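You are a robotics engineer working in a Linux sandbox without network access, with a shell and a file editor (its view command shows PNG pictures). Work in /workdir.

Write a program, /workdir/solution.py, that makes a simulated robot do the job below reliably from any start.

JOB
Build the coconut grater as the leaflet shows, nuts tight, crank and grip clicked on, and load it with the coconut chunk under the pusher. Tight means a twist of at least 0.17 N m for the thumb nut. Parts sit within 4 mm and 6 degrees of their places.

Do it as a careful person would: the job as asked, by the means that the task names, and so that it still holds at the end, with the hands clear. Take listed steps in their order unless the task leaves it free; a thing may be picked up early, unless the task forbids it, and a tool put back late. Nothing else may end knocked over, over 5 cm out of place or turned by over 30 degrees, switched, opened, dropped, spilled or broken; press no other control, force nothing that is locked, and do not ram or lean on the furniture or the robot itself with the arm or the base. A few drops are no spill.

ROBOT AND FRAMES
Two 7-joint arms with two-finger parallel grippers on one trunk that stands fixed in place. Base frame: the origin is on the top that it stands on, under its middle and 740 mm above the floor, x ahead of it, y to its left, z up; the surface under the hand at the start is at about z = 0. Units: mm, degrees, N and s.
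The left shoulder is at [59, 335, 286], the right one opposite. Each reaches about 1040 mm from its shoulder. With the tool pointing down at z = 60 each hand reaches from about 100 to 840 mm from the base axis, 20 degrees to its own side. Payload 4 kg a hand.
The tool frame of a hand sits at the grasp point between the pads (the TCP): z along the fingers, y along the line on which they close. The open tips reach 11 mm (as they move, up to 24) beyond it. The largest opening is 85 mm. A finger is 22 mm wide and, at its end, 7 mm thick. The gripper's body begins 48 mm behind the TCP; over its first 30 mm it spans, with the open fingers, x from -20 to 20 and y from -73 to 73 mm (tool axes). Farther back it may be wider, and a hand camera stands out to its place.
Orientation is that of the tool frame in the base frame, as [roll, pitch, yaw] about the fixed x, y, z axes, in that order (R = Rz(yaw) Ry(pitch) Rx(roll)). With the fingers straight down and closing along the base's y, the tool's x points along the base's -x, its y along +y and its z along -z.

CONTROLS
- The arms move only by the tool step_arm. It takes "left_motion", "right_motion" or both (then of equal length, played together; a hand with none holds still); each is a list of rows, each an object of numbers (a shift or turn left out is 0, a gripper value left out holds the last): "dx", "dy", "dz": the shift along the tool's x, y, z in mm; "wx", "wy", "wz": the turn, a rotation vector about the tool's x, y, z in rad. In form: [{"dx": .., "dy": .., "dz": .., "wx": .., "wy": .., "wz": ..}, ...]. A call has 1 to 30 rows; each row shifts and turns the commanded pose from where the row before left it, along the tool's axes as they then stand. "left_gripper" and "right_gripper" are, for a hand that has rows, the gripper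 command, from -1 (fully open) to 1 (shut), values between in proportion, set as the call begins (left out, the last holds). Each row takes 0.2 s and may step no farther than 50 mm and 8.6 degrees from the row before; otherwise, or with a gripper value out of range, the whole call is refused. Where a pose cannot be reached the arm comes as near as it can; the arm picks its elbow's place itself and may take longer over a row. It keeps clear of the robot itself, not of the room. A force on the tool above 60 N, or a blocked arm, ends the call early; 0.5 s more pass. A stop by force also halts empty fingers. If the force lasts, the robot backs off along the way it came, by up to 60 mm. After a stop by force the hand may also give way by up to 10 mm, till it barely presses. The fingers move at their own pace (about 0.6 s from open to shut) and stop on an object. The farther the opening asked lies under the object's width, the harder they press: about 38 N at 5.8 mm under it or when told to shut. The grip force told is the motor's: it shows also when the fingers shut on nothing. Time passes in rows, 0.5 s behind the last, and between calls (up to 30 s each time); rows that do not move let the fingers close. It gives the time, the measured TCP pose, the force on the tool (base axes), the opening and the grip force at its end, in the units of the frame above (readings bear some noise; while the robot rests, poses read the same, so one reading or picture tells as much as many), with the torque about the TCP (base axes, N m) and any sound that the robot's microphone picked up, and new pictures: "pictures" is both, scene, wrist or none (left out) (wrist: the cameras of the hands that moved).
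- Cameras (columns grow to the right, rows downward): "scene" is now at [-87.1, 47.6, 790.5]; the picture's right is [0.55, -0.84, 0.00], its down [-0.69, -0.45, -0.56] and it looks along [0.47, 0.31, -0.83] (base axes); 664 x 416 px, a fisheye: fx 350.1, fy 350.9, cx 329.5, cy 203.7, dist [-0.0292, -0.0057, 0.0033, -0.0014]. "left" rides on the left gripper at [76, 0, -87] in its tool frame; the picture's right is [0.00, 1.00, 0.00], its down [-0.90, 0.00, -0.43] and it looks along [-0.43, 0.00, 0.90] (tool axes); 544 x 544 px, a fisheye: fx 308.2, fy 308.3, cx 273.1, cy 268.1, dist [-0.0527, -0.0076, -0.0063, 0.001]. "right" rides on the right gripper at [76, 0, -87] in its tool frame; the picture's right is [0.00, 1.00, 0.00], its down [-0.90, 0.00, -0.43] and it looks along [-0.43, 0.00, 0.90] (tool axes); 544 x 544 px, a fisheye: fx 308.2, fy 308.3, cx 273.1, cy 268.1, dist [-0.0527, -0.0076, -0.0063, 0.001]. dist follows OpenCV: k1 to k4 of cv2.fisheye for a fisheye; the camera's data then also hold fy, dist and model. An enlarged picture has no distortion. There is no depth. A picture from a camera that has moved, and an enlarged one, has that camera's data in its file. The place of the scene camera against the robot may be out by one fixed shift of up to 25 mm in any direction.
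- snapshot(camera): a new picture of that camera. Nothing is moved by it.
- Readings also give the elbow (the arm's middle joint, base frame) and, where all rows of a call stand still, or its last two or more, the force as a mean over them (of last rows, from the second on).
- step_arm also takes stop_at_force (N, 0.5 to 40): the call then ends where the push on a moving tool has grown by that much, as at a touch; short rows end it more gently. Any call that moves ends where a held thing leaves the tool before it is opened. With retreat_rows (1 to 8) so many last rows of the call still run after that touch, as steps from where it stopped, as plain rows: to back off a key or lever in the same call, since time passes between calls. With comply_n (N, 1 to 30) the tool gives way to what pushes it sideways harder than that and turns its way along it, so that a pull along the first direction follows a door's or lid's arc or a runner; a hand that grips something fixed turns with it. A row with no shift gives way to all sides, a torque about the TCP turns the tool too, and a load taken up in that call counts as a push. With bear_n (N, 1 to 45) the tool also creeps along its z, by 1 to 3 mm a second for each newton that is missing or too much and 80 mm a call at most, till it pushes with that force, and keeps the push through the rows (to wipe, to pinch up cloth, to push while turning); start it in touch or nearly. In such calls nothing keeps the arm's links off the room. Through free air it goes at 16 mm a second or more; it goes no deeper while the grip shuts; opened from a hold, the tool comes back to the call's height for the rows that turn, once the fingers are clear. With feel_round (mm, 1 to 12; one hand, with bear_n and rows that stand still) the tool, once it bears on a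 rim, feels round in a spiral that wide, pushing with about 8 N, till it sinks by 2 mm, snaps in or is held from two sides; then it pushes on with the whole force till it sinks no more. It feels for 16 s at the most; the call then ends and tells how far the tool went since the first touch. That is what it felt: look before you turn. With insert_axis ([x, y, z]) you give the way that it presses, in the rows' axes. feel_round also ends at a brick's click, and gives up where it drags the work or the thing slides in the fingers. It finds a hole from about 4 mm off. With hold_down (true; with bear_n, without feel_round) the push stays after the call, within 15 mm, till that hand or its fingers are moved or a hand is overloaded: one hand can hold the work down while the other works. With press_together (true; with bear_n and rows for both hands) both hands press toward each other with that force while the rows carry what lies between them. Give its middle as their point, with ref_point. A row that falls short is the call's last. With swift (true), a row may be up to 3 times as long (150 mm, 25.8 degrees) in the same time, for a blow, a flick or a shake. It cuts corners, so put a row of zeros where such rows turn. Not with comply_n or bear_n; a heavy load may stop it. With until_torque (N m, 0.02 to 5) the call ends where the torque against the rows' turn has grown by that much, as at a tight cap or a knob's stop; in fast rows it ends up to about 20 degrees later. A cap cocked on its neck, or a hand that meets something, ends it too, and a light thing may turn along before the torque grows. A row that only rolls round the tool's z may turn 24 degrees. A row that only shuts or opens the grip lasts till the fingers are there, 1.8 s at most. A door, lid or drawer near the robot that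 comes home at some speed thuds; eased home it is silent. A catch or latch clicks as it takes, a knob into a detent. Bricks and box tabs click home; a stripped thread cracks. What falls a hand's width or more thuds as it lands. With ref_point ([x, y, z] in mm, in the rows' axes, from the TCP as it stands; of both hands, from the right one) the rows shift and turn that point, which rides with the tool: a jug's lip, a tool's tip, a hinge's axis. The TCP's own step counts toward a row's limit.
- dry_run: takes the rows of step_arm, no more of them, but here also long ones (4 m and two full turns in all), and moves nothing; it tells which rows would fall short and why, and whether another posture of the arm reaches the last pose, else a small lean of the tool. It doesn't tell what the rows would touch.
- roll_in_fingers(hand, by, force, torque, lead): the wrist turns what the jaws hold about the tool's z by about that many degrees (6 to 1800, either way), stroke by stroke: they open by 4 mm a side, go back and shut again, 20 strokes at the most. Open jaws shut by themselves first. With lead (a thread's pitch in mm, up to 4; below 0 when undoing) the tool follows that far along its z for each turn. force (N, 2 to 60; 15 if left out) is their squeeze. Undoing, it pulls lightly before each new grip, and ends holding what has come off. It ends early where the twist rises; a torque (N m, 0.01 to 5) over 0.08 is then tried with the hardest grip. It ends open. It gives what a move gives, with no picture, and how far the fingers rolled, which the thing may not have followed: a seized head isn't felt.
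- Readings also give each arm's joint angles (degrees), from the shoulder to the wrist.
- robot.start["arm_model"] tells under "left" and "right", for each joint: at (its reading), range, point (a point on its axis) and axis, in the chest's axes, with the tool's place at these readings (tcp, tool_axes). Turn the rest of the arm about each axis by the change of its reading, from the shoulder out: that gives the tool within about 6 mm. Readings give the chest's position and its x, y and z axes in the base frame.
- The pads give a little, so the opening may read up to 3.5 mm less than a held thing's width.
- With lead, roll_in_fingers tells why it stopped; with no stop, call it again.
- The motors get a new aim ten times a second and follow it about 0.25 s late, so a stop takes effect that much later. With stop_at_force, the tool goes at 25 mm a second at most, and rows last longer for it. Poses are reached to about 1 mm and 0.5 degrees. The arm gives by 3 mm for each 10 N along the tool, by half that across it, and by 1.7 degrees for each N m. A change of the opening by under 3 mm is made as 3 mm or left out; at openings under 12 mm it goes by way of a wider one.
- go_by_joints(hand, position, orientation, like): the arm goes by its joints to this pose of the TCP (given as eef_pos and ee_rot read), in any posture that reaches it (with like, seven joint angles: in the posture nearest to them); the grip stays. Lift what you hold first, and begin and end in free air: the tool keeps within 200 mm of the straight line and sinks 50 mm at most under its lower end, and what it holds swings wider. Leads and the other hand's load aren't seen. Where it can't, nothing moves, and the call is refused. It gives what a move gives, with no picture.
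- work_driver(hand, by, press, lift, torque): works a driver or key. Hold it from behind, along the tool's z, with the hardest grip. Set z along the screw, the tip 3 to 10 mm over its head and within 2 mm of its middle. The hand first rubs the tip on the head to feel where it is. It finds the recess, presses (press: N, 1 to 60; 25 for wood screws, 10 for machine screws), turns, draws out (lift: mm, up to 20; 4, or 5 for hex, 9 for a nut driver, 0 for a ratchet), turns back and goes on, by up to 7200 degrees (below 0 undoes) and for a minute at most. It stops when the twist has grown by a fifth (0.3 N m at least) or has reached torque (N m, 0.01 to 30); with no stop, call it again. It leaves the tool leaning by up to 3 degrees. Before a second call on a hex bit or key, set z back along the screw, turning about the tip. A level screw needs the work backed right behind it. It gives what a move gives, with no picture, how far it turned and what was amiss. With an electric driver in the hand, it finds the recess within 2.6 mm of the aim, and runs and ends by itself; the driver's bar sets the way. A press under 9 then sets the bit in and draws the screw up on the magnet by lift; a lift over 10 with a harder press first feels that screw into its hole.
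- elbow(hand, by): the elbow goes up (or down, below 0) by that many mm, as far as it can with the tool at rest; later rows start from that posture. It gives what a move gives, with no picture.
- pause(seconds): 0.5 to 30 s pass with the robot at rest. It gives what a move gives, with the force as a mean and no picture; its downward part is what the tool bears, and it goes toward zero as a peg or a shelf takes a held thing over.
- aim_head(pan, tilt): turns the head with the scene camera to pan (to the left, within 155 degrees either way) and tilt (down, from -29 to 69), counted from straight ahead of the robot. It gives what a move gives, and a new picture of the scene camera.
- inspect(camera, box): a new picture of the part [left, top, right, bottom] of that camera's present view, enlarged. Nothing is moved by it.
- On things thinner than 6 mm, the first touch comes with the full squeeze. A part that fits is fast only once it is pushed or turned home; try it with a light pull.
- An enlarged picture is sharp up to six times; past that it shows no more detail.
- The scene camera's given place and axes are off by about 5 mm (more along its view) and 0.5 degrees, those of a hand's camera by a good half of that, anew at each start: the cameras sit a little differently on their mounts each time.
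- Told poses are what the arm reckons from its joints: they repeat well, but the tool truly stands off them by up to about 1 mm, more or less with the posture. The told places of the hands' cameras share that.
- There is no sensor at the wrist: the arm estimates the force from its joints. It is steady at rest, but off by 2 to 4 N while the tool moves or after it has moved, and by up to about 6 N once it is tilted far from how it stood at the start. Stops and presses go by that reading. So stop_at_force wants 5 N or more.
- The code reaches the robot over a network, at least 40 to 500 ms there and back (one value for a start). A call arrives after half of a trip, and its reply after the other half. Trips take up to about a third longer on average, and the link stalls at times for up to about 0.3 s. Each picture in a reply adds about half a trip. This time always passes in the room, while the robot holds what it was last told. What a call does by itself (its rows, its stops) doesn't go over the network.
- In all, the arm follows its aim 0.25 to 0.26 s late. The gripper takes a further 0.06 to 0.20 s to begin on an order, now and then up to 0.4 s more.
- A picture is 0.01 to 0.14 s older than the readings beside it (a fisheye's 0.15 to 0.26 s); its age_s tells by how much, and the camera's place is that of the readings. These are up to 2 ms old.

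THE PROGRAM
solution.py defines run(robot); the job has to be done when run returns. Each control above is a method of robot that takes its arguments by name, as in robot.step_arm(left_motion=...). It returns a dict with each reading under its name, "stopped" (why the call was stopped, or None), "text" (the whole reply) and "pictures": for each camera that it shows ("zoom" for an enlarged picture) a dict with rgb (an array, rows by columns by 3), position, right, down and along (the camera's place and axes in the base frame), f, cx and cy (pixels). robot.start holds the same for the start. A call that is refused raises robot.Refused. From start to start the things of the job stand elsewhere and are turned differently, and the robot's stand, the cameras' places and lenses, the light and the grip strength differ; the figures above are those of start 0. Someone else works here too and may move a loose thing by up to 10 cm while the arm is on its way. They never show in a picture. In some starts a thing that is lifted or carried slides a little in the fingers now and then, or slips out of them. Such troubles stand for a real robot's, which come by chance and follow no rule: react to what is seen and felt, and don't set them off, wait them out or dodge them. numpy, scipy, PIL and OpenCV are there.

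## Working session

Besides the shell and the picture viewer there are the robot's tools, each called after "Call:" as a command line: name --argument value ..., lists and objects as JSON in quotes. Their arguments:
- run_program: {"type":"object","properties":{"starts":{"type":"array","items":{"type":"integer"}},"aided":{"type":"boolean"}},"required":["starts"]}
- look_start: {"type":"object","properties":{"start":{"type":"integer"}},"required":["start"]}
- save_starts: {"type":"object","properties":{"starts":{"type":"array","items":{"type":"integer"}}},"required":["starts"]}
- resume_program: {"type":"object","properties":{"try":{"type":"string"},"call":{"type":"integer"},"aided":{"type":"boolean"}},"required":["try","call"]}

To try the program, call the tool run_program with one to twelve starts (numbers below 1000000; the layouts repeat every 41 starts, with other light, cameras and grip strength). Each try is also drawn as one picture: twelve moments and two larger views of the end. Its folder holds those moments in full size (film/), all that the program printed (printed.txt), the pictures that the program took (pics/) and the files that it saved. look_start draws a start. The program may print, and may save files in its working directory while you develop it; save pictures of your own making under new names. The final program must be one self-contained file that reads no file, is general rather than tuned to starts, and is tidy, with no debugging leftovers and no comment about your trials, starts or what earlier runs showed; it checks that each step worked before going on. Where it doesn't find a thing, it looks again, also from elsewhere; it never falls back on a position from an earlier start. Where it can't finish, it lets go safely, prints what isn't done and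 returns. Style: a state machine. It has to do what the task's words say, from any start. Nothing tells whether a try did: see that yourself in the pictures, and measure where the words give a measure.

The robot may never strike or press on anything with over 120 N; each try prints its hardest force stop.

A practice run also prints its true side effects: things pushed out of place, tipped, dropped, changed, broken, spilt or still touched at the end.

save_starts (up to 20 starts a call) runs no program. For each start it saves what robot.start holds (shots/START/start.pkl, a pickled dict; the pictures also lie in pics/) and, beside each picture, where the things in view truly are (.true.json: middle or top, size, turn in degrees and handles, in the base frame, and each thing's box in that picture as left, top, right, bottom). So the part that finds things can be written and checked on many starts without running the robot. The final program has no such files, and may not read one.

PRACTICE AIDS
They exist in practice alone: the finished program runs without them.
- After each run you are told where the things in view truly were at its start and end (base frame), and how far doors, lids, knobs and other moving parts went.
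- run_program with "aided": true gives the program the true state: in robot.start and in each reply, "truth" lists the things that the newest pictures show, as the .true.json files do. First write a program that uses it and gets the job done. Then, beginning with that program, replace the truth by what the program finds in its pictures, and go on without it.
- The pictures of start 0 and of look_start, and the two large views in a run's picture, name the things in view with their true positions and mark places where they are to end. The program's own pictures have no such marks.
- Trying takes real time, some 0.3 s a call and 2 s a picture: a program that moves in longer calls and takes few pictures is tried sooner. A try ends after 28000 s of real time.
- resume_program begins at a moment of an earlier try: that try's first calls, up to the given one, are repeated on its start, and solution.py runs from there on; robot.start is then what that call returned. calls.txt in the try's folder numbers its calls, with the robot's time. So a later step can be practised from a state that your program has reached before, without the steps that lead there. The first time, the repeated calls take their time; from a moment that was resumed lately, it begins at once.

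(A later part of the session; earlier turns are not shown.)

```bash
cd /workdir && cat src/a_geom.py src/b_shapes.py src/c_parts.py
```

```text
import copy
import math
from dataclasses import dataclass, field, replace
from enum import Enum, auto

import cv2
import numpy as np
from scipy.ndimage import binary_fill_holes, binary_opening, median_filter
from scipy.sparse.csgraph import dijkstra
from scipy.spatial import ConvexHull
from scipy.spatial.transform import Rotation

# ----------------------------------------------------------------------------
# Poses are 4 x 4 matrices; lengths are in mm, angles in degrees.
# ----------------------------------------------------------------------------

X, Y, Z = np.eye(3)


def unit(v):
    v = np.asarray(v, float)
    return v / np.maximum(np.linalg.norm(v, axis=-1, keepdims=True), 1e-12)


def pose(position=(0, 0, 0), rotation=None):
    T = np.eye(4)
    T[:3, 3] = position
    if rotation is not None:
        T[:3, :3] = rotation
    return T


def shift(x=0.0, y=0.0, z=0.0):
    return pose((x, y, z))


def turn(axis, degrees):
    return pose(rotation=Rotation.from_rotvec(unit(axis) * math.radians(degrees)).as_matrix())


def inverse(T):
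    return pose(-T[:3, :3].T @ T[:3, 3], T[:3, :3].T)


def apply(T, points):
    return np.asarray(points, float) @ T[:3, :3].T + T[:3, 3]


def moved(T, offset):
    return pose(T[:3, 3] + offset, T[:3, :3])


def from_twist(twist):
    return pose(twist[:3], Rotation.from_rotvec(twist[3:]).as_matrix())


def to_twist(T):
    return np.concatenate([T[:3, 3], Rotation.from_matrix(T[:3, :3]).as_rotvec()])


def gap(A, B):
    """Distance and angle between two poses."""
    twist = to_twist(inverse(A) @ B)
    return np.linalg.norm(twist[:3]), math.degrees(np.linalg.norm(twist[3:]))


def angle_between(a, b):
    return math.degrees(math.acos(np.clip(unit(a) @ unit(b), -1, 1)))


def heading(v):
    return math.degrees(math.atan2(v[1], v[0]))


def wrap(degrees):
    return (degrees + 180) % 360 - 180


def swing(a, b):
    """The least turn that takes direction a to direction b."""
    return turn(np.cross(a, b) + 1e-9 * X, angle_between(a, b))


def tool_pose(position, fingers, camera_side):
    """A tool pose from the way its fingers point and the side that its camera is on."""
    z = unit(fingers)
    x = unit(np.asarray(camera_side, float) - z * (z @ camera_side))
    return pose(position, np.column_stack([x, np.cross(z, x), z]))


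def level(degrees):
    return np.array([math.cos(math.radians(degrees)), math.sin(math.radians(degrees)), 0.0])


# ----------------------------------------------------------------------------
# Shapes: triangle meshes with the edges that a camera can see.
# ----------------------------------------------------------------------------

@dataclass
class Piece:
    vertices: np.ndarray
    faces: np.ndarray
    lines: list = field(default_factory=list)

    def placed(self, T):
        lines = [(apply(T, a), apply(T, b), T[:3, :3] @ n) for a, b, n in self.lines]
        return Piece(apply(T, self.vertices), self.faces, lines)


def loft(rings):
    """A closed skin over rings of equally many points."""
    rings = np.array(rings, float)
    count, size = rings.shape[:2]
    i, j = np.mgrid[:count - 1, :size].reshape(2, -1)
    a, b = i * size + j, i * size + (j + 1) % size
    faces = np.concatenate([np.stack([a, b, b + size], 1), np.stack([a, b + size, a + size], 1)])
    vertices = rings.reshape(-1, 3)
    same = (np.linalg.norm(vertices[:, None] - vertices, axis=2) < 1e-6).argmax(1)
    faces = same[faces]
    faces = faces[(faces != np.roll(faces, 1, 1)).all(1)]
    return Piece(vertices, faces if np.linalg.det(vertices[faces]).sum() > 0 else faces[:, ::-1])


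def lathe(profile, sides=32):
    """Turns (radius, z) points about z; with four sides the radius is half the square's width."""
    t = (np.arange(sides) + 0.5) * 2 * np.pi / sides
    scale = math.sqrt(2) if sides == 4 else 1.0
    return loft([np.stack([r * scale * np.cos(t), r * scale * np.sin(t), np.full(sides, z)], 1)
                 for r, z in profile])


def block(low, high, rounding=0.0):
    middle, half = np.add(high, low) / 2, np.subtract(high, low) / 2
    if not rounding:
        cube = lathe([(0, -1), (1, -1), (1, 1), (0, 1)], 4)
        return Piece(middle + cube.vertices * half, cube.faces)
    ball = unit([(i, j, k) for i in range(5) for j in range(5) for k in range(5) if i + j + k == 4])
    signs = np.array([(i, j, k) for i in (-1, 1) for j in (-1, 1) for k in (-1, 1)])
    pattern = (signs[:, None] * (3 + ball)).reshape(-1, 3)
    hull = ConvexHull(pattern)
    faces = hull.simplices.copy()
    inward = np.linalg.det(pattern[faces]) < 0
    faces[inward] = faces[inward, ::-1]
    core = half - rounding
    lines = []
    for corner in signs:
        for axis in np.eye(3)[corner > 0]:
            normal = unit(corner * (1 - axis))
            lines.append((middle + corner * core + rounding * normal,
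                          middle + (corner - 2 * axis) * core + rounding * normal, normal))
    return Piece(middle + (signs[:, None] * (core + rounding * ball)).reshape(-1, 3), faces, lines)


def arch(inner, outer, x0, x1):
    """A wall between two (y, z) outlines, from x0 to x1."""
    rings = [np.array([(x0, *a), (x1, *a), (x1, *b), (x0, *b)]) for a, b in zip(inner, outer)]
    return loft([np.tile(rings[0].mean(0), (4, 1)), *rings, np.tile(rings[-1].mean(0), (4, 1))])


def mark(centre, normal, radius):
    """A circle drawn on a surface: the rim of a hole."""
    T = pose(centre) @ swing(Z, normal)
    points = apply(T, [radius * level(a) for a in range(0, 361, 20)])
    lines = [(a, b, unit(normal)) for a, b in zip(points, points[1:])]
    return Piece(np.zeros((0, 3)), np.zeros((0, 3), int), lines)


def seam(radius, z):
    """A line drawn round a turned surface."""
    lines = [(radius * level(a) + z * Z, radius * level(a + 15) + z * Z, level(a + 7.5)) for a in range(0, 360, 15)]
    return Piece(np.zeros((0, 3)), np.zeros((0, 3), int), lines)


def unhidden(points, eye, triangles):
    """Tells which points no triangle hides from the eye."""
    seen = np.ones(len(points), bool)
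    if not len(points) or not len(triangles):
        return seen
    a, b, c = (triangles - eye).transpose(1, 0, 2)
    volume = np.einsum('ij,ij->i', a, np.cross(b, c))
    a, b, c, volume = (v[volume < 0] for v in (a, b, c, volume))
    rays = points - eye
    rays = (rays * (1 - 0.6 / np.linalg.norm(rays, axis=1, keepdims=True))).astype(np.float32)
    sides = [rays @ (np.cross(p, q) / volume[:, None]).T.astype(np.float32) for p, q in ((a, b), (b, c), (c, a))]
    inside = (sides[0] >= 0) & (sides[1] >= 0) & (sides[2] >= 0) & (sides[0] + sides[1] + sides[2] > 1)
    return ~inside.any(1)


class Shape:
    CREASE = math.cos(math.radians(32))

    def __init__(self, pieces):
        self.pieces = pieces
        ends, normals, marked = [], [], []
        for piece in pieces:
            v, f = piece.vertices, piece.faces
            face_normals = unit(np.cross(v[f[:, 1]] - v[f[:, 0]], v[f[:, 2]] - v[f[:, 0]]))
            sides = {}
            for face, n in zip(f.tolist(), face_normals):
                for k in range(3):
                    sides.setdefault(tuple(sorted((face[k], face[k - 1]))), []).append(n)
            for (i, j), n in sides.items():
                ends.append((v[i], v[j]))
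                normals.append((n[0], n[-1]))
                marked.append(False)
            for a, b, n in piece.lines:
                ends.append((a, b))
                normals.append((n, n))
                marked.append(True)
        self.ends, self.normals, self.marked = np.array(ends), np.array(normals), np.array(marked)
        self.bend = np.einsum('ij,ij->i', self.normals[:, 0], self.normals[:, 1])
        self.lengths = np.linalg.norm(self.ends[:, 1] - self.ends[:, 0], axis=1)
        self.triangles = np.concatenate([p.vertices[p.faces] for p in pieces])
        self.corners = np.unique(self.triangles.reshape(-1, 3).round(2), axis=0)
        self.low, self.high = self.corners.min(0), self.corners.max(0)
        self.middle = (self.low + self.high) / 2
        self.radius = np.linalg.norm(self.corners - self.middle, axis=1).max()

    def skin(self, eye, count=400):
        """Points spread evenly over the surface that the eye sees."""
        a, b, c = self.triangles.transpose(1, 0, 2)
        run = np.cumsum(np.maximum((np.cross(b - a, c - a) * unit(eye - a)).sum(1), 0))
        faces = np.searchsorted(run, (np.arange(count) + 0.5) * run[-1] / count)
        shares = np.random.default_rng(0).dirichlet((1, 1, 1), count)
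        points = np.einsum('ij,ijk->ik', shares, self.triangles[faces])
        return points[unhidden(points, eye, self.triangles)]

    def outline(self, eye, count):
        """About count points on the edges seen from the eye: points, directions, on the silhouette."""
        facing = np.einsum('ikj,ij->ik', self.normals, unit(eye - self.ends.mean(1)))
        front = facing > 0
        silhouette = (front[:, 0] != front[:, 1]) & (self.bend < 0.9999)
        inner = front.all(1) & ((self.bend < self.CREASE) | (self.marked & (facing[:, 0] > 0.3)))
        edges = np.flatnonzero(silhouette | inner)
        run = np.cumsum(self.lengths[edges])
        along = (np.arange(count) + 0.5) * run[-1] / count
        k = np.searchsorted(run, along)
        edges = edges[k]
        t = (run[k] - along) / self.lengths[edges]
        a, b = self.ends[edges, 0], self.ends[edges, 1]
        points = a + t[:, None] * (b - a)
        seen = unhidden(points, eye, self.triangles)
        return points[seen], unit(b - a)[seen], silhouette[edges][seen]


# ----------------------------------------------------------------------------
# The gripper and the parts of the kit, each in a frame of its own.
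# ----------------------------------------------------------------------------

OPEN = 85.0


def tip_reach(width):
    """How far beyond the TCP the finger tips are at this opening."""
    return 24.2 - 57.15 * (1 - math.sqrt(1 - ((width / 2 - 5.6) / 57.15) ** 2))


def pads(width):
    tip = tip_reach(width)
    side = [(11, tip - 37.5)] + [(6 + 5 * math.cos(a), tip - 5 + 5 * math.sin(a)) for a in np.linspace(0, np.pi / 2, 5)]
    side += [(-x, z) for x, z in side[::-1]]
    pieces = []
    for sign in (1, -1):
        inner, outer = sign * (width / 2 + 0.2), sign * (width / 2 + 6.85)
        pieces.append(loft([[(0, inner, tip - 15)] * len(side), [(x, inner, z) for x, z in side],
                            [(x, outer, z) for x, z in side], [(0, outer, tip - 15)] * len(side)]))
    return pieces


def linkage(width):
    """Triangles round all of the gripper but its pads: what it hides from its own camera."""
    tip, face = tip_reach(width), width / 2
    pieces = [block((-20, -42, -100), (20, 42, -48))]
    for sign in (1, -1):
        sections = [(8, face + 7, face + 14, tip - 6), (9, face + 7, face + 14, tip - 37),
                    (15, face - 1, face + 31, tip - 39), (20, 5, 72, -78)]
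        rings = [[(x, sign * a, z), (-x, sign * a, z), (-x, sign * b, z), (x, sign * b, z)] for x, a, b, z in sections]
        pieces.append(loft([[np.mean(rings[0], 0)] * 4, *rings, [np.mean(rings[-1], 0)] * 4]))
    return np.concatenate([p.vertices[p.faces] for p in pieces])


def hand_spheres(width):
    """Spheres (x, y, z, radius) in the tool frame that cover the hand, with a little room to spare."""
    tip, face = tip_reach(width), width / 2
    balls = []
    for s in (1, -1):
        balls += [(x, s * (face + 3.5), tip - back, 3.6) for x in (-7.2, 0, 7.2) for back in (3.8, 12, 22, 33)]
        balls += [(0, s * (face + 7), tip - back, 7.5) for back in (13, 22, 32)]
        knuckle, elbow = np.array([face + 21, tip - 46]), np.array([58 + face * 0.1, -72 - face * 0.35])
        for x in (-6, 6):
            balls.append((x, s * (face + 7), tip - 44, 9))
            balls += [(x, s * y, z, 10.5) for y, z in np.linspace(knuckle, elbow, 4)]
        balls += [(0, s * 22, -68, 22), (0, s * 24, -90, 25), (64, s * 24, -158, 28)]
    balls += [(0, 0, -68, 22), (0, 0, -120, 42), (0, 0, -155, 46), (-38, 0, -105, 26),
              (88, 0, -104, 25), (55, 0, -116, 16), (64, 0, -158, 28)]
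    return np.array(balls)


@dataclass
class Grasp:
    """The tool's pose in a part's frame. A grasp that is not for fitting only serves to set the part down."""
    tool: np.ndarray
    width: float
    opening: float
    cost: float
    fitting: bool = True


def grasps(point, fingers, closing, width, depth, tilts=(0,), spare=14.0, cost=0.0, best_tilt=0.0, best_side=0):
    """Grasps that put a point of the part between the pads, depth mm from their tips.

    The tool is tilted about the closing line, and its camera is on either side.
    """
    found = []
    for tilt in tilts:
        z = turn(closing, tilt)[:3, :3] @ fingers
        tip = np.add(point, z * (depth - 6 * abs(math.sin(math.radians(tilt)))))
        for side in (1, -1):
            tool = tool_pose(tip - z * tip_reach(width), z, side * np.cross(closing, z))
            price = cost + (abs(tilt - best_tilt) / 25) ** 1.5 + (1.5 if side == -best_side else 0)
            found.append(Grasp(tool, width, min(width + spare, OPEN), price))
    return found


def all_round(point, closing, width, depth=7.0, step=22.5, cost=0.0):
    """Grasps for setting a part down, from every side round a closing line."""
    first = unit(np.cross(closing, X if abs(closing[0]) < 0.5 else Y))
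    return [replace(grasp, fitting=False) for angle in np.arange(0, 360, step)
            for grasp in grasps(point, turn(closing, angle)[:3, :3] @ first, closing, width, depth, cost=cost + 1)]


def shaft_grasps():
    """The drum's shaft, held aslant with a corner of the pads next to the collar."""
    found = []
    for tilt, cost in ((45, 0), (35, 0.6), (55, 0.3), (65, 1.0), (25, 2.0), (75, 2.5), (90, 3.0)):
        z = turn(Y, tilt)[:3, :3] @ -Z
        x = np.cross(Y, z)
        corner = np.array([0, 0, 75.3]) - 6 * x * np.sign(-x[2])
        for side in (1, -1):
            found.append(Grasp(tool_pose(corner + z * (5 - tip_reach(12)), z, side * x), 12, 32, cost))
    return found


def about_z(count):
    return [turn(Z, 360 * k / count) for k in range(count)]


def half_circle(radius, z, side):
    t = np.linspace(0, np.pi, 17)
    return np.stack([radius * np.cos(t), z + side * radius * np.sin(t)], 1)


def housing(z, side):
    """The half pipe of the cradle or the hood, with its notched end wall."""
    notch = ([(7, z + side * 6.5 * k / 4) for k in range(4)] + [(7 - 14 * k / 8, z + side * 6.5) for k in range(9)]
             + [(-7, z + side * 6.5 * k / 4) for k in (3, 2, 1, 0)])
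    outer = half_circle(32, z, side)
    return [arch(half_circle(25.7, z, side), outer, -28, 22), arch(notch, outer, 22, 28)]


def tube(inner, outer, bottom, top, sides):
    return lathe([(inner, bottom), (outer, bottom), (outer, top), (inner, top), (inner, bottom)], sides)


def box(low, high):
    return np.add(high, low) / 2, np.subtract(high, low) / 2, 0.0


def rod(radius, bottom, top, x=0.0, y=0.0):
    return np.array([x, y, (bottom + top) / 2]), np.array([radius, radius, (top - bottom) / 2]), radius


def resting(shape, down):
    """The pose, centred on the origin, in which a shape lies on the table with about that side down."""
    planes = ConvexHull(shape.corners).equations
    plane = planes[(planes[:, :3] @ unit(down)).argmax()]
    T = shift(0, 0, -plane[3]) @ swing(plane[:3], -Z)
    return moved(T, -apply(T, shape.middle) * (1, 1, 0))


@dataclass(eq=False)
class Kind:
    """A kind of part: its looks, its solids, how it may be held and how it lies on the table.

    paints: (colour, from which z on). downs: the sides that it can lie on, the usual ones first.
    par: the share of its edges that a good picture shows. twin: a turn that looks the same
    from above, and the directions from which it does not.
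    """
    label: str
    paints: list
    par: float
    shape: Shape
    solids: list
    symmetries: list
    grasps: list
    downs: list
    usual: int = 1
    turned: bool = False
    twin: tuple = None
    delicate: bool = False

    def __post_init__(self):
        self.rests = [resting(self.shape, down) for down in self.downs]


def make_kinds():
    both = (1, -1)
    leans = (0, 15, -15, 30, -30, 45, -45)
    ends = [(s, 0, 0.9) for s in both]
    return {
        'base': Kind(
            'base', [('green', 0)], 0.7,
            Shape([block((-95, -60, 1.8), (95, 60, 15.8), 3), tube(14.5, 21.5, 15.8, 46, 4).placed(shift(40)),
                   tube(29, 31.8, 15.8, 20.1, 32).placed(shift(-33)),
                   *(mark((40, s * 21.5, 31.7), s * Y, 3.5) for s in both)]),
            [box((-95, -60, 0), (95, 60, 16)), box((18.5, -21.5, 16), (61.5, 21.5, 46)), rod(32, 16, 20, -33)],
            about_z(1), grasps((40, 0, 46), -Z, X, 43, 26, (0, 15, -15)), [-Z]),
        'bowl': Kind(
            'catch bowl', [('white', 0)], 0.6,
            Shape([lathe([(0, 0), (26.4, 0), (26.4, 5), (37.3, 15.5), (40.8, 28), (43.2, 42.5), (40.1, 42.5),
                          (37.8, 28), (34.3, 16.5), (22.6, 3.1), (0, 3.1)], 40)]),
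            [rod(27, 0, 8), rod(39, 8, 22), rod(43.3, 22, 42.5)], about_z(12),
            grasps((39.6, 0, 34.5), turn(Y, 10)[:3, :3] @ -Z, turn(Y, 10)[:3, :3] @ X, 4, 8, leans[:5], spare=18),
            [-Z, Z], turned=True),
        'post': Kind(
            'post', [('steel', 0)], 0.85,
            Shape([lathe([(0, 0), (12.5, 0), (13.95, 2), (13.95, 85), (9, 85), (9, 99), (7, 101), (0, 101)], 4),
                   *(mark((0, s * 13.95, 16), s * Y, 4) for s in both)]),
            [box((-14, -14, 0), (14, 14, 85)), box((-9, -9, 85), (9, 9, 101))], about_z(2),
            [g for closing in (X, Y) for g in grasps((0, 0, 74), -Z, closing, 28, 10, leans + (60, -60))
             + all_round((0, 0, 50), closing, 28, step=45)],
            [-Z, X, Y], twin=(turn(Z, 90), [(a, b, 1.3) for a in both for b in both])),
        'pin': Kind(
            'lock pin', [('steel', -51), ('brass', 0)], 0.75,
            Shape([block((-9, -9, 0), (9, 9, 20), 1.5), lathe([(0, 0), (3, 0), (3, -46), (1.2, -51), (0, -51)], 20)]),
            [box((-9, -9, 0), (9, 9, 20)), rod(3, -51, 0)], about_z(4),
            grasps((0, 0, 13.5), -Y, X, 18, 7, (0, 15, 30, 45), best_tilt=20, best_side=-1)
            + all_round((0, 0, 10), X, 18, 5.5),
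            [-Y, Z]),
        'cradle': Kind(
            'drum cradle', [('green', 0)], 0.75,
            Shape([*housing(49.5, -1), block((-16.6, -16.6, 0), (16.6, 16.6, 21)),
                   *(block((-12.1, min(29 * s, 66.1 * s), 42.3), (12.1, max(29 * s, 66.1 * s), 49.3), 0.8) for s in both),
                   *(lathe([(0, 49.3), (3, 49.3), (3, 68.8), (2, 69.8), (0, 69.8)], 16).placed(shift(0, s * 56)) for s in both)]),
            [box((-28, -32, 18), (28, 32, 49.5)), box((-17, -17, 0), (17, 17, 18)), box((-12, -66, 42), (12, 66, 49.5)),
             *(rod(3, 49, 70, 0, s * 56) for s in both)], about_z(1),
            grasps((0, 0, 49.5), -Z, X, 56, 34.5, spare=16) + grasps((0, 0, 49.5), -Z, X, 56, 36, (15, -15, 28, -28), spare=16)
            + all_round((0, 0, 26), X, 56, 9, 45) + all_round((0, 0, 9), Y, 33, 6, 45)
            + [g for s in both for g in all_round((0, 42 * s, 46), X, 24, 5, 45, 1)],
            [-Z, X, -X, (0, 0.65, -0.76), (0, -0.65, -0.76), (0.6, 0, 0.8), (-0.6, 0, 0.8)],
            twin=(turn(Z, 180), [(s, 0, 1.5) for s in both])),
        'drum': Kind(
            'grater drum', [('steel', 0)], 0.85,
            Shape([lathe([(0, 0), (25.1, 0), (25.1, 53.1), (6, 53.1), (6, 65.3), (10.6, 65.3), (10.6, 68.8), (6, 68.8),
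                          (6, 90.2), (4.3, 92.5), (0, 92.5)])]),
            [rod(25, 0, 53), rod(10.6, 65, 69), rod(6, 53, 92.5)], about_z(24),
            shaft_grasps() + all_round((0, 0, 36), X, 50, step=45), [-Z, X], turned=True),
        'hood': Kind(
            'feed hood', [('green', 0)], 0.72,
            Shape([*housing(0, 1), tube(17.2, 20.7, 24, 77.8, 4),
                   *(block((-12.1, min(29 * s, 66.1 * s), 0.2), (12.1, max(29 * s, 66.1 * s), 7.8), 0.8) for s in both),
                   *(mark((0, s * 56, 7.8), Z, 3.7) for s in both)]),
            [box((-28, -32, 0), (28, 32, 18)), box((-28, -26, 18), (28, 26, 32)), box((-21, -21, 32), (21, 21, 78)),
             box((-12, -66, 0), (12, 66, 8))], about_z(1),
            [g for closing in (X, Y) for g in grasps((0, 0, 62), -Z, closing, 41.5, 12, leans)
             + all_round((0, 0, 52), closing, 41.5, step=45)] + all_round((0, 0, 22), X, 56, 9, 45),
            [-Z, X, -X, Z, (0, 0.84, 0.54), (0, -0.84, 0.54)], twin=(turn(Z, 180), ends)),
        'nut': Kind(
            'thumb nut', [('brass', 0)], 0.88,
            Shape([lathe([(3.3, 0), (8, 0), (8, 12.6), (12.2, 12.6), (12.2, 23.8), (4.3, 23.8), (3.3, 22.7), (3.3, 0)])]),
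            [rod(8, 0, 12.6), rod(12.4, 12.6, 24)], about_z(12),
            grasps((0, 0, 18), -Z, X, 24, 8)[:1] + all_round((0, 0, 18), X, 24, 5)[::2],
            [-Z, Z, X, (0.95, 0, -0.32)], turned=True),
        'crank': Kind(
            'crank', [('steel', 0)], 0.68,
            Shape([lathe([(0, 12), (6.2, 12), (6.2, 1.3), (7.8, 0), (12.1, 0), (12.1, 16.2), (10.9, 17.4), (0, 17.4)]),
                   block((9, -8, 0.2), (78, 8, 8.2), 1.2),
                   lathe([(0, 8.2), (4, 8.2), (4, 29.8), (2.6, 31.4), (0, 31.4)], 20).placed(shift(70))]),
            [rod(12, 0, 17.5), box((9, -8, 0), (78, 8, 8.3)), rod(4, 8, 31.5, 70)], about_z(1),
            [g for up in both for g in grasps((0, 0, 21), -up * Y, up * X, 24, 10, (0, 15, 30), best_tilt=15, best_side=-1)]
            + all_round((30, 0, 4), Z, 8, 5) + all_round((30, 0, 4), Y, 16, 2.5, 45),
            [(0.06, -1, 0), (0.06, 1, 0), -Z, (-0.2, 0, 1)], usual=2),
        'grip': Kind(
            'crank grip', [('wood', 0)], 0.8,
            Shape([lathe([(0, 20), (4.3, 20), (4.3, 1.5), (5.9, 0), (10.1, 0), (10.6, 0.5), (10.6, 26), (12.1, 36.4),
                          (9.2, 44.4), (8, 45.2), (0, 45.2)]), seam(10.65, 26)]),
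            [rod(11, 0, 28), rod(12, 28, 45)], about_z(24),
            grasps((0, 0, 14.5), -Y, X, 21, 8.5, (15, 30, 45), best_tilt=30, best_side=-1) + all_round((0, 0, 16), X, 21, 6),
            [(0, -1, -0.04), -Z, Z], turned=True),
        'chunk': Kind(
            'coconut chunk', [('white', 0), ('brown', 20.7)], 0.88,
            Shape([block((-11.9, -11.9, 0), (11.9, 11.9, 20.8), 2), block((-11.9, -11.9, 20.8), (11.9, 11.9, 23.6), 1.2)]),
            [box((-12, -12, 0), (12, 12, 24))], about_z(4),
            grasps((0, 0, 23.6), -Z, X, 24, 6.5, leans)[::2] + all_round((0, 0, 12), X, 24, 5)[::2],
            [-Z, X, Z], delicate=True),
        'pusher': Kind(
            'pusher', [('wood', 0)], 0.82,
            Shape([block((-16, -16, 0), (16, 16, 39.8)),
                   lathe([(0, 39.8), (8, 39.8), (8, 51), (14, 54), (14, 64), (8, 69), (0, 69)])]),
            [box((-16, -16, 0), (16, 16, 40)), rod(14, 40, 69)], about_z(4),
            grasps((0, 0, 40), -Z, X, 32, 7.5, leans)[::2] + all_round((0, 0, 24), X, 32)[::2],
            [-Z, X, Z]),
    }
```

```bash
cd /workdir && cat src/d_view.py src/e_room.py src/f_arm.py
```

```text
# ----------------------------------------------------------------------------
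# Pictures, and the fitting of shapes to the edges in them.
# ----------------------------------------------------------------------------

class View:
    """A picture with its camera; mount is the correction of the camera's told pose."""

    def __init__(self, picture, mount=None):
        axes = np.column_stack([picture['right'], picture['down'], picture['along']])
        self.told = pose(picture['position'], Rotation.from_matrix(axes).as_matrix())
        self.pose = self.told if mount is None else self.told @ mount
        self.focal = np.array([picture['f'], picture.get('fy', picture['f'])], float)
        self.centre = np.array([picture['cx'], picture['cy']], float)
        self.dist = picture.get('dist') if picture.get('model') == 'fisheye' else None
        self.rgb = np.ascontiguousarray(picture['rgb'][..., :3])
        self.size = np.array(self.rgb.shape[1::-1])
        self.screens = np.zeros((0, 3, 3))
        self.cache = {}

    @property
    def eye(self):
        return self.pose[:3, 3]

    def project(self, points):
        p = (np.asarray(points, float) - self.eye) @ self.pose[:3, :3]
        if self.dist is None:
            return p[..., :2] / np.maximum(p[..., 2:], 1e-3) * self.focal + self.centre
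        r = np.maximum(np.linalg.norm(p[..., :2], axis=-1, keepdims=True), 1e-9)
        t = np.arctan2(r, p[..., 2:])
        bent = t * (1 + sum(k * t ** (2 * i + 2) for i, k in enumerate(self.dist)))
        return p[..., :2] / r * bent * self.focal + self.centre

    def on_plane(self, pixels, height):
        """Where pixels of an enlarged picture meet a level plane."""
        flat = (np.asarray(pixels, float) - self.centre) / self.focal
        rays = np.concatenate([flat, np.ones_like(flat[..., :1])], -1) @ self.pose[:3, :3].T
        return self.eye + rays * (height - self.eye[2]) / np.minimum(rays[..., 2:], -1e-3)

    def shows(self, pixels, margin=2):
        return ((pixels >= margin) & (pixels <= self.size - 1 - margin)).all(-1)

    def scale(self, point):
        """Pixels to the mm at that point."""
        return self.focal[0] / max((point - self.eye) @ self.pose[:3, 2], 20.0)

    def smooth(self, sigma):
        """The blurred picture, as brightness and two colour differences."""
        if sigma not in self.cache:
            tone = np.log(cv2.GaussianBlur(self.rgb.astype(np.float32), (0, 0), sigma) + 25)
            mix = np.array([[0.3, 0.45, 0.25], [1.2, -1.2, 0], [0.4, 0.4, -0.8]], np.float32)
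            self.cache[sigma] = tone @ (100 * mix.T)
        return self.cache[sigma]

    def sample(self, pixels, sigma):
        grid = pixels.reshape(len(pixels), -1, 2).astype(np.float32)
        values = cv2.remap(self.smooth(sigma), grid, None, cv2.INTER_LINEAR, borderMode=cv2.BORDER_REPLICATE)
        return values.reshape(*pixels.shape[:-1], 3)


@dataclass
class Match:
    """Edge points of a shape and the picture edges found beside them."""
    points: np.ndarray
    normals: np.ndarray
    targets: np.ndarray
    weights: np.ndarray
    silhouette: np.ndarray
    scale: float

    def errors(self, view, T):
        """Distances in mm from the projected points to their edges."""
        return ((view.project(apply(T, self.points)) - self.targets) * self.normals).sum(1) / self.scale


def match_edges(view, shape, T, reach, count=420):
    """Looks for picture edges within reach (mm) of the shape's edges at pose T."""
    points, directions, silhouette = shape.outline(apply(inverse(T), view.eye), count)
    world = apply(T, points)
    pixels = view.project(world)
    tangents = view.project(apply(T, points + 0.5 * directions)) - pixels
    scale = view.scale(apply(T, shape.middle))
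    keep = view.shows(pixels, 4) & (np.linalg.norm(tangents, axis=1) > 0.1 * scale)
    keep[keep] = unhidden(world[keep], view.eye, view.screens)
    points, pixels, tangents, silhouette = points[keep], pixels[keep], unit(tangents[keep]), silhouette[keep]
    normals = tangents[:, ::-1] * (1, -1)
    if not len(points):
        return Match(points, normals, pixels, np.zeros(0), silhouette, scale)
    span = max(reach * scale, 2.0)
    stride = 0.5 if span < 8 else 1.0
    sigma = 0.9 if span < 12 else 1.6
    offsets = np.arange(-math.ceil(span / stride) - 2, math.ceil(span / stride) + 3) * stride
    grid = (pixels[:, None, None] + offsets[:, None, None] * normals[:, None, None]
            + np.array([-2.0, 0.0, 2.0])[:, None] * sigma * tangents[:, None, None])
    profile = view.sample(grid, sigma).mean(2)
    slope = np.linalg.norm(profile[:, 2:] - profile[:, :-2], axis=2) * sigma / stride
    before, here, after = slope[:, :-2], slope[:, 1:-1], slope[:, 2:]
    offsets = offsets[2:-2]
    contrast = np.clip((here - 1.5) / 4.0, 0, 1) * (here >= before) * (here > after)
    merit = contrast * here ** 0.3 * np.exp(-1.5 * (offsets / span) ** 2)
    rows, best = np.arange(len(points)), merit.argmax(1)
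    a, b, c = before[rows, best], here[rows, best], after[rows, best]
    found = offsets[best] + stride * np.clip(0.5 * (a - c) / np.minimum(a - 2 * b + c, -1e-6), -0.5, 0.5)
    return Match(points, normals, pixels + found[:, None] * normals, contrast[rows, best], silhouette, scale)


def edge_maps(view, blur):
    """For each of eight directions, how near each pixel is to an edge that faces that way."""
    if ('maps', blur) not in view.cache:
        tone = view.smooth(0.9 if blur < 2.5 else 1.3)
        gx, gy = (cv2.Sobel(tone, cv2.CV_32F, *order, scale=0.25) for order in ((1, 0), (0, 1)))
        xx, yy, xy = (gx * gx).sum(2), (gy * gy).sum(2), (gx * gy).sum(2)
        facing = 0.5 * np.arctan2(2 * xy, xx - yy)
        slope = np.sqrt(xx + yy) * (0.9 if blur < 2.5 else 1.3)
        u, v = np.meshgrid(*(np.arange(n, dtype=np.float32) for n in view.size))
        ridge = np.ones(slope.shape, bool)
        for s in (1, -1):
            ridge &= slope >= cv2.remap(slope, u + s * np.cos(facing), v + s * np.sin(facing), cv2.INTER_LINEAR)
        strength = np.clip((slope - 2.0) / 5.0, 0, 1) * ridge
        maps = []
        for k in range(8):
            wide = cv2.dilate(strength * np.clip((np.cos(2 * (facing - k * np.pi / 8)) - 0.5) / 0.35, 0, 1).astype(np.float32),
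                              cv2.getStructuringElement(cv2.MORPH_ELLIPSE, (2 * round(blur) + 1,) * 2))
            maps.append(cv2.GaussianBlur(wide, (0, 0), 0.6 * blur))
        view.cache['maps', blur] = np.array(maps)
    return view.cache['maps', blur]


def scan(view, shape, poses, tolerance, count=160):
    """Scores poses of a shape that lie close together by the picture edges under its edges."""
    middle = poses[len(poses) // 2]
    points, directions, _ = shape.outline(apply(inverse(middle), view.eye), count)
    world = apply(middle, points)
    keep = view.shows(view.project(world)) & unhidden(world, view.eye, view.screens)
    if keep.sum() < 12:
        return np.zeros(len(poses))
    maps = edge_maps(view, max(1, round(tolerance * view.scale(apply(middle, shape.middle)))))
    rotations, origins = poses[:, :3, :3].transpose(0, 2, 1), poses[:, None, :3, 3]
    pixels = view.project(points[keep] @ rotations + origins)
    tangents = view.project((points + directions)[keep] @ rotations + origins) - pixels
    bins = np.round(np.arctan2(tangents[..., 0], -tangents[..., 1]) * 8 / np.pi).astype(int) % 8
    u, v = np.clip(np.round(pixels), 0, view.size - 1).astype(int).transpose(2, 0, 1)
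    return maps[bins, v, u].mean(1)


def fit(sights, spread, reaches, start=None):
    """Finds the values that lay shapes on their edges, and the share of edge points that agree.

    A sight is (view, shape, place); place(values) gives the shape's pose. The values are
    expected within spread of zero.
    """
    spread = np.asarray(spread, float)
    values = np.zeros(len(spread)) if start is None else np.array(start, float)
    free = np.flatnonzero(spread)
    prior = 1 / spread[free] ** 2

    def errors(at):
        return np.concatenate([m.errors(view, place(at)) for m, (view, _, place) in zip(matches, sights)])

    for reach in reaches:
        matches = [match_edges(view, shape, place(values), reach) for view, shape, place in sights]
        trust = np.concatenate([m.weights * np.where(m.silhouette, 1.0, 0.6) for m in matches])
        if len(trust) < 12:
            return values, 0.0
        blur = np.concatenate([np.full(len(m.weights), max(0.35 * reach, 0.6 / m.scale)) for m in matches])
        miss = errors(values)
        nudges = 0.01 * spread[free, None] * np.eye(len(spread))[free]
        slopes = np.stack([(errors(values + d) - miss) / d.sum() for d in nudges], 1)
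        for _ in range(3):
            weights = 0.15 * trust / (blur * (1 + (miss / blur) ** 2)) ** 2
            change = -np.linalg.solve(slopes.T @ (slopes * weights[:, None]) + np.diag(prior),
                                      slopes.T @ (weights * miss) + prior * values[free])
            values[free] += change
            miss = miss + slopes @ change
    near = np.concatenate([np.full(len(m.weights), max(0.5, 1.0 / m.scale)) for m in matches])
    return values, float(np.concatenate([m.weights for m in matches]) @ (np.abs(miss) < near) / max(len(miss), 40))


def locate(views, shape, guess, spread, frame=None, seeds=3):
    """Refines a pose; spread is how far it may be off along and about the axes of frame (mm, degrees)."""
    frame = shift(*apply(guess, shape.middle)) if frame is None else frame
    spread = np.concatenate([spread[:3], np.radians(spread[3:])])
    local = inverse(frame) @ guess

    def place(values):
        return frame @ from_twist(values) @ local

    lever = np.linalg.norm(apply(local, shape.corners), axis=1).max()
    extents = 2 * spread * (1, 1, 1, lever, lever, lever)
    pitch = 0.9
    while np.prod(2 * (extents // pitch) + 1) > 4000:
        pitch *= 1.15
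    axes = [np.arange(-(e // pitch), e // pitch + 1) * pitch for e in extents]
    grid = np.stack(np.meshgrid(*axes, indexing='ij'), -1).reshape(-1, 6)
    twists = grid / (1, 1, 1, lever, lever, lever)
    moves = np.tile(np.eye(4), (len(grid), 1, 1))
    moves[:, :3, 3], moves[:, :3, :3] = twists[:, :3], Rotation.from_rotvec(twists[:, 3:]).as_matrix()
    merit = sum(scan(view, shape, frame @ moves @ local, 0.6 * pitch) for view in views) / len(views)
    merit -= 0.01 * ((twists / np.maximum(spread, 1e-9)) ** 2).sum(1)
    results = []
    for _ in range(seeds):
        k = merit.argmax()
        if results and merit[k] < 0.75 * top:
            break
        top = merit[k] if not results else top
        reaches = [r for r in (3.0, 2.0) if r < 1.5 * pitch] + [1.4, 1.0, 0.7]
        values, score = fit([(view, shape, place) for view in views], spread, reaches, twists[k])
        results.append((score - 0.005 * ((values / np.maximum(spread, 1e-9)) ** 2).sum(), score, place(values)))
        merit[np.linalg.norm(grid - grid[k], axis=1) < 2.1 * pitch] = -1
    _, score, found = max(results, key=lambda r: r[0])
    return found, score


# ----------------------------------------------------------------------------
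# The arms' kinematics, and the room that they must keep clear of.
# ----------------------------------------------------------------------------

class Chain:
    """One arm's joints. Angles are in radians here; everything works on whole batches."""

    SWIVELS = np.radians([0, 20, -20, 45, -45, 75, -75, 110, -110])
    LINKS = [(1, 3, t, 58) for t in (0.45, 0.7)] + [(1, 3, 1.0, 66)] + \
            [(3, 5, t, 57) for t in (0.25, 0.5, 0.75)] + [(3, 5, 1.0, 62)] + [(5, 6, t, 52) for t in (0.35, 0.7)]

    def __init__(self, start, side):
        model, chest = start['arm_model'][side], np.array(start['chest position'])
        self.limits = np.radians(model['range'])
        self.points, self.axes = np.array(model['point']) + chest, unit(model['axis'])
        self.tool = pose(np.array(model['tcp']) + chest, Rotation.from_matrix(np.array(model['tool_axes']).T).as_matrix())
        tools, points, axes = self.forward(-np.radians([model['at']]))
        self.tool, self.points, self.axes = tools[0], points[0], axes[0]
        self.signs = np.sign(self.axes[np.arange(7), [2, 1, 2, 1, 2, 1, 2]])
        self.radii = np.array([link[3] for link in self.LINKS], float)

    def forward(self, joints):
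        """Tool poses, and a point and the direction of each joint's axis."""
        count = len(joints)
        rotation, offset = np.tile(np.eye(3), (count, 1, 1)), np.zeros((count, 3))
        points, axes = np.zeros((count, 7, 3)), np.zeros((count, 7, 3))
        for k in range(7):
            points[:, k], axes[:, k] = rotation @ self.points[k] + offset, rotation @ self.axes[k]
            cross = np.cross(np.eye(3), self.axes[k])
            angle = joints[:, k, None, None]
            rotation = rotation @ (np.eye(3) + np.sin(angle) * cross + (1 - np.cos(angle)) * (cross @ cross))
            offset = points[:, k] - rotation @ self.points[k]
        tools = np.tile(np.eye(4), (count, 1, 1))
        tools[:, :3, :3], tools[:, :3, 3] = rotation @ self.tool[:3, :3], rotation @ self.tool[:3, 3] + offset
        return tools, points, axes

    def seeds(self, targets):
        """Rough postures for each target: every swivel of the elbow, with the wrist bent either way."""
        heights = self.points[:, 2]
        upper, fore, hand = heights[3] - heights[1], heights[5] - heights[3], self.tool[2, 3] - heights[5]
        index, swivel = (a.ravel() for a in np.meshgrid(np.arange(len(targets)), self.SWIVELS))
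        wrist = targets[index, :3, 3] - hand * targets[index, :3, 2] - self.points[1]
        bend = np.arccos(np.clip(((wrist ** 2).sum(1) - upper ** 2 - fore ** 2) / (2 * upper * fore), -1, 1))
        vx, vy, vz = fore * np.sin(bend) * np.cos(swivel), fore * np.sin(bend) * np.sin(swivel), upper + fore * np.cos(bend)
        lean = np.arccos(np.clip(wrist[:, 2] / np.hypot(vx, vz), -1, 1)) - np.arctan2(vx, vz)
        pan = np.arctan2(wrist[:, 1], wrist[:, 0]) - np.arctan2(vy, vx * np.cos(lean) + vz * np.sin(lean))
        forearm = (Rotation.from_euler('ZYZ', np.stack([pan, lean, swivel], 1))
                   * Rotation.from_rotvec(bend[:, None] * Y)).as_matrix()
        rest = forearm.transpose(0, 2, 1) @ targets[index, :3, :3] @ self.tool[:3, :3].T
        a, b, c = np.arctan2(rest[:, 1, 2], rest[:, 0, 2]), np.arccos(np.clip(rest[:, 2, 2], -1, 1)), np.arctan2(rest[:, 2, 1], -rest[:, 2, 0])
        joints = np.concatenate([np.stack([pan, lean, swivel, bend, a, b, c], 1),
                                 np.stack([pan, lean, swivel, bend, a + np.pi, -b, c + np.pi], 1)])
        joints = (joints * self.signs + np.pi) % (2 * np.pi) - np.pi
        usable = self.margin(joints) > 0
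        return np.tile(index, 2)[usable], joints[usable]

    def track(self, joints, targets, rounds=4):
        """Moves postures to their targets with the least joint motion; tells which arrive."""
        for _ in range(rounds + 1):
            tools, points, axes = self.forward(joints)
            twist = Rotation.from_matrix(targets[:, :3, :3] @ tools[:, :3, :3].transpose(0, 2, 1)).as_rotvec()
            miss = np.concatenate([(targets[:, :3, 3] - tools[:, :3, 3]) / 300, twist], 1)
            if np.abs(miss).max() < 0.002:
                break
            columns = np.concatenate([np.cross(axes, tools[:, None, :3, 3] - points) / 300, axes], 2)
            step = columns @ np.linalg.solve(columns.transpose(0, 2, 1) @ columns + 2e-3 * np.eye(6), miss[..., None])
            joints = joints + np.clip(step[..., 0], -0.4, 0.4)
        return joints, np.abs(miss).max(1) < 0.01, self.link_spheres(points)

    def link_spheres(self, points):
        return np.stack([points[:, a] + t * (points[:, b] - points[:, a]) for a, b, t, _ in self.LINKS], 1)

    def margin(self, joints):
        """Degrees left before the nearest joint limit."""
        return np.degrees(np.minimum(joints - self.limits[:, 0], self.limits[:, 1] - joints).min(-1))

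    def strain(self, joints):
        """A price for postures near limits or with the wrist straight, and for a swivelled arm."""
        room = np.degrees(np.minimum(joints - self.limits[:, 0], self.limits[:, 1] - joints))
        angles = np.degrees(np.abs(joints))
        return ((np.maximum((30, 20, 30, 15, 30, 18, 30) - room, 0) / 8) ** 2).sum(-1) \
            + (np.maximum(25 - angles[..., 5], 0) / 10) ** 2 \
            + (np.maximum(-np.degrees(joints[..., 1]) * self.signs[1] - 20, 0) / 8) ** 2 \
            + (angles[..., 2] / 70) ** 2 + (angles[..., 4] / 100) ** 2 + (angles[..., 0] / 120) ** 2


class Solids:
    """Boxes, rods and balls, for the distance of spheres from them."""

    def __init__(self, entries=(), balls=()):
        self.entries, self.balls = list(entries), list(balls)

    def add(self, T, solids):
        self.entries += [(T @ shift(*middle), half, radius) for middle, half, radius in solids]
        return self

    def __add__(self, other):
        return Solids(self.entries + other.entries, self.balls + other.balls)

    def hulls(self):
        """The corners of a convex body round each solid."""
        signs = np.array([(a, b, c) for a in (-1, 1) for b in (-1, 1) for c in (-1, 1)])
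        prism = np.array([level(angle) + c * Z for angle in range(0, 360, 30) for c in (-1, 1)])
        return [apply(T, half * (prism if radius else signs)) for T, half, radius in self.entries] \
            + [ball[:3] + ball[3] * prism for ball in self.balls]

    def clearance(self, centres, radii, far=60.0):
        """For each batch of spheres (batches, spheres, 3), the least distance to any solid."""
        least = np.full(len(centres), float(far))
        if not len(centres):
            return least
        centres = centres.astype(np.float32)
        low, high = centres.min(1) - radii.max() - far, centres.max(1) + radii.max() + far
        for T, half, radius in self.entries:
            extent = np.abs(T[:3, :3]) @ half
            near = np.flatnonzero(((high > T[:3, 3] - extent) & (low < T[:3, 3] + extent)).all(1))
            if not len(near):
                continue
            local = np.abs((centres[near] - T[:3, 3].astype(np.float32)) @ T[:3, :3].astype(np.float32))
            if radius:
                across = np.hypot(local[..., 0], local[..., 1]) - radius
            else:
                a, b = local[..., 0] - half[0], local[..., 1] - half[1]
                across = np.hypot(np.maximum(a, 0), np.maximum(b, 0)) + np.minimum(np.maximum(a, b), 0)
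            along = local[..., 2] - half[2]
            distance = np.hypot(np.maximum(across, 0), np.maximum(along, 0)) + np.minimum(np.maximum(across, along), 0)
            least[near] = np.minimum(least[near], (distance - radii).min(1))
        for ball in self.balls:
            near = np.flatnonzero(((high > ball[:3] - ball[3]) & (low < ball[:3] + ball[3])).all(1))
            distance = np.linalg.norm(centres[near] - ball[:3].astype(np.float32), axis=2) - ball[3]
            least[near] = np.minimum(least[near], (distance - radii).min(1))
        return least


def cover(solids, T):
    """Spheres that roughly cover a part's solids, in the frame in which the part has pose T."""
    balls = []
    for middle, half, round_radius in solids:
        radius = max(half.min(), 6.0)
        spans = [np.linspace(-r, r, math.ceil(r / radius) + 1) if r > 0.5 else [0] for r in half - radius]
        points = np.stack(np.meshgrid(*spans), -1).reshape(-1, 3).astype(float)
        if round_radius > radius:
            points[:, :2] /= np.maximum(np.linalg.norm(points[:, :2], axis=1, keepdims=True) / (round_radius - radius), 1)
        balls += [(*p, 1.15 * radius) for p in apply(T, points + middle)]
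    return np.array(balls)


def crowding(clearance, wanted):
    """A price that rises as the clearance falls short of the one wanted, without bound at a touch."""
    return np.where(clearance > 0, 3 * np.maximum(1 - clearance / wanted, 0) ** 2, np.inf)


# ----------------------------------------------------------------------------
# Moving an arm and looking through its camera.
# ----------------------------------------------------------------------------

class Link:
    """The robot and its latest readings."""

    def __init__(self, robot):
        self.robot, self.readings = robot, dict(robot.start)
        self.heard = ''

    def call(self, control, **arguments):
        reply = getattr(self.robot, control)(**arguments)
        self.readings.update(reply)
        self.heard += ' '.join(line for line in reply['text'].splitlines() if line.startswith('heard'))
        return reply


def between(A, B, shares):
    """Poses on the straight way from A to B."""
    twist = to_twist(inverse(A) @ B)
    return [A @ from_twist(share * twist) for share in shares]


def eased(A, B, stride):
    """Rows of at most stride mm and a few degrees from A to B, starting and ending gently."""
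    distance, angle = gap(A, B)
    count = math.ceil(max(distance / stride, angle / 4.5, 1e-3))
    weights = np.array([0.5] + [1.0] * (count - 1) + [0.35, 0.15])
    return between(A, B, np.cumsum(weights) / weights.sum())


def paced(A, B, stride):
    count = math.ceil(max(gap(A, B)[0] / stride, gap(A, B)[1] / 3, 1e-3))
    return between(A, B, np.arange(1, count + 1) / count)


class Arm:
    def __init__(self, link, side):
        self.link, self.side = link, side
        self.chain = Chain(link.readings, side)
        self.aim = self.tool
        self.lens = View(link.readings['pictures'][side])
        self.camera = inverse(self.tool) @ self.lens.told
        self.mount = np.eye(4)
        self.load = np.zeros((0, 4))
        self.way_out = []
        self.rest = np.radians([0, -15, 0, 68, 0, 92, 0]) * self.chain.signs

    def reading(self, name):
        return np.array(self.link.readings[f'{self.side}_{name}'], float)

    @property
    def tool(self):
        return pose(self.reading('eef_pos'), Rotation.from_euler('xyz', self.reading('ee_rot'), degrees=True).as_matrix())

    @property
    def joints(self):
        return np.radians(self.reading('joint angles'))

    @property
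    def width(self):
        return float(np.clip(self.reading('grip_width'), 0, OPEN))

    @property
    def force(self):
        return self.reading('wrist_force')

    @property
    def resting(self):
        return bool(np.abs(self.joints - self.rest).max() < 0.2)

    def spheres(self):
        return np.concatenate([hand_spheres(self.width), self.load])

    def follow(self, poses, width=None, **options):
        """Goes through the poses, one a row. Tells why the arm was stopped, if it was."""
        if width is not None:
            options[f'{self.side}_gripper'] = float(np.clip(1 - 2 * width / OPEN, -1, 1))
        for first in range(0, len(poses), 30):
            rows = []
            for T in poses[first:first + 30]:
                twist = to_twist(inverse(self.aim) @ T).round(7)
                rows.append(dict(zip(('dx', 'dy', 'dz', 'wx', 'wy', 'wz'), twist.tolist())))
                self.aim = T
            stopped = self.link.call('step_arm', **{f'{self.side}_motion': rows}, **options)['stopped']
            if stopped:
                self.aim = self.tool
                return stopped
        return None

    def glide(self, *targets, stride=28.0, width=None):
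        """Goes through free air, straight from target to target."""
        poses = [T for A, B in zip((self.aim, *targets), targets) for T in eased(A, B, stride)]
        stopped = self.follow(poses + poses[-1:], width)
        if stopped or gap(self.tool, targets[-1])[0] > 4:
            self.aim = self.tool
            raise Mishap(f'the {self.side} arm did not get through')

    def feel(self, target, force, stride=5.0):
        """Goes slowly toward the target; tells whether something stopped it."""
        return bool(self.follow(paced(self.aim, target, stride), stop_at_force=force))

    def set_jaws(self, width):
        self.follow([self.aim] * 3, width)

    def back_out(self):
        """Goes gently back along the way that the hand came in by."""
        self.aim, targets, self.way_out = self.tool, self.way_out, []
        return not any(self.feel(target, 25) for target in targets)

    def go(self, goal):
        """Goes straight to a posture by the joints, in legs so short that the robot keeps to that way."""
        start = self.joints
        count = math.ceil((np.abs(goal - start) / np.radians((40, 40, 40, 40, 40, 40, 80))).max())
        for joints in np.linspace(start, goal, count + 1)[1:]:
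            T = self.chain.forward(joints[None])[0][0]
            angles = Rotation.from_matrix(T[:3, :3]).as_euler('xyz', degrees=True)
            try:
                stopped = self.link.call('go_by_joints', hand=self.side, position=T[:3, 3].tolist(),
                                         orientation=angles.tolist(), like=np.degrees(joints).tolist())['stopped']
            except self.link.robot.Refused:
                return False
            self.aim = self.tool
            if stopped:
                raise Mishap(f'the {self.side} arm was stopped on its way')
            if np.abs(self.joints - joints).max() > 0.2:
                return False
        return True

    def look(self, points):
        """An enlarged picture that holds these points."""
        self.lens.pose = self.tool @ self.camera @ self.mount
        pixels = np.clip(self.lens.project(points), 0, self.lens.size - 1)
        side = int(np.clip(np.ptp(pixels, axis=0).max() + 24, 110, self.lens.size.min()))
        corner = np.clip((pixels.min(0) + pixels.max(0) - side) // 2, 0, self.lens.size - side).astype(int)
        reply = self.link.call('inspect', camera=self.side, box=[*corner.tolist(), *(corner + side).tolist()])
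        return self.view(reply['pictures']['zoom'])

    def look_wide(self):
        return self.view(self.link.call('snapshot', camera=self.side)['pictures'][self.side])

    def view(self, picture):
        view = View(picture, self.mount)
        view.screens = apply(self.tool, np.concatenate([linkage(self.width), Shape(pads(self.width)).triangles]))
        return view

    def calibrate(self):
        """Finds how the camera sits on the hand from where it sees the open pads."""
        shape = Shape(pads(float(self.reading('grip_width'))))
        self.mount = np.eye(4)
        view = self.look(apply(self.tool, shape.corners))
        view.screens = apply(self.tool, linkage(self.width))
        seen, score = locate([view], shape, self.tool, (2.5, 2.5, 2.5, 0.25, 0.25, 0.25), view.told)
        if score > 0.6:
            self.mount = inverse(view.told) @ self.tool @ inverse(seen) @ view.told
        return score > 0.6


class Mishap(Exception):
    """Something did not go as planned."""
```

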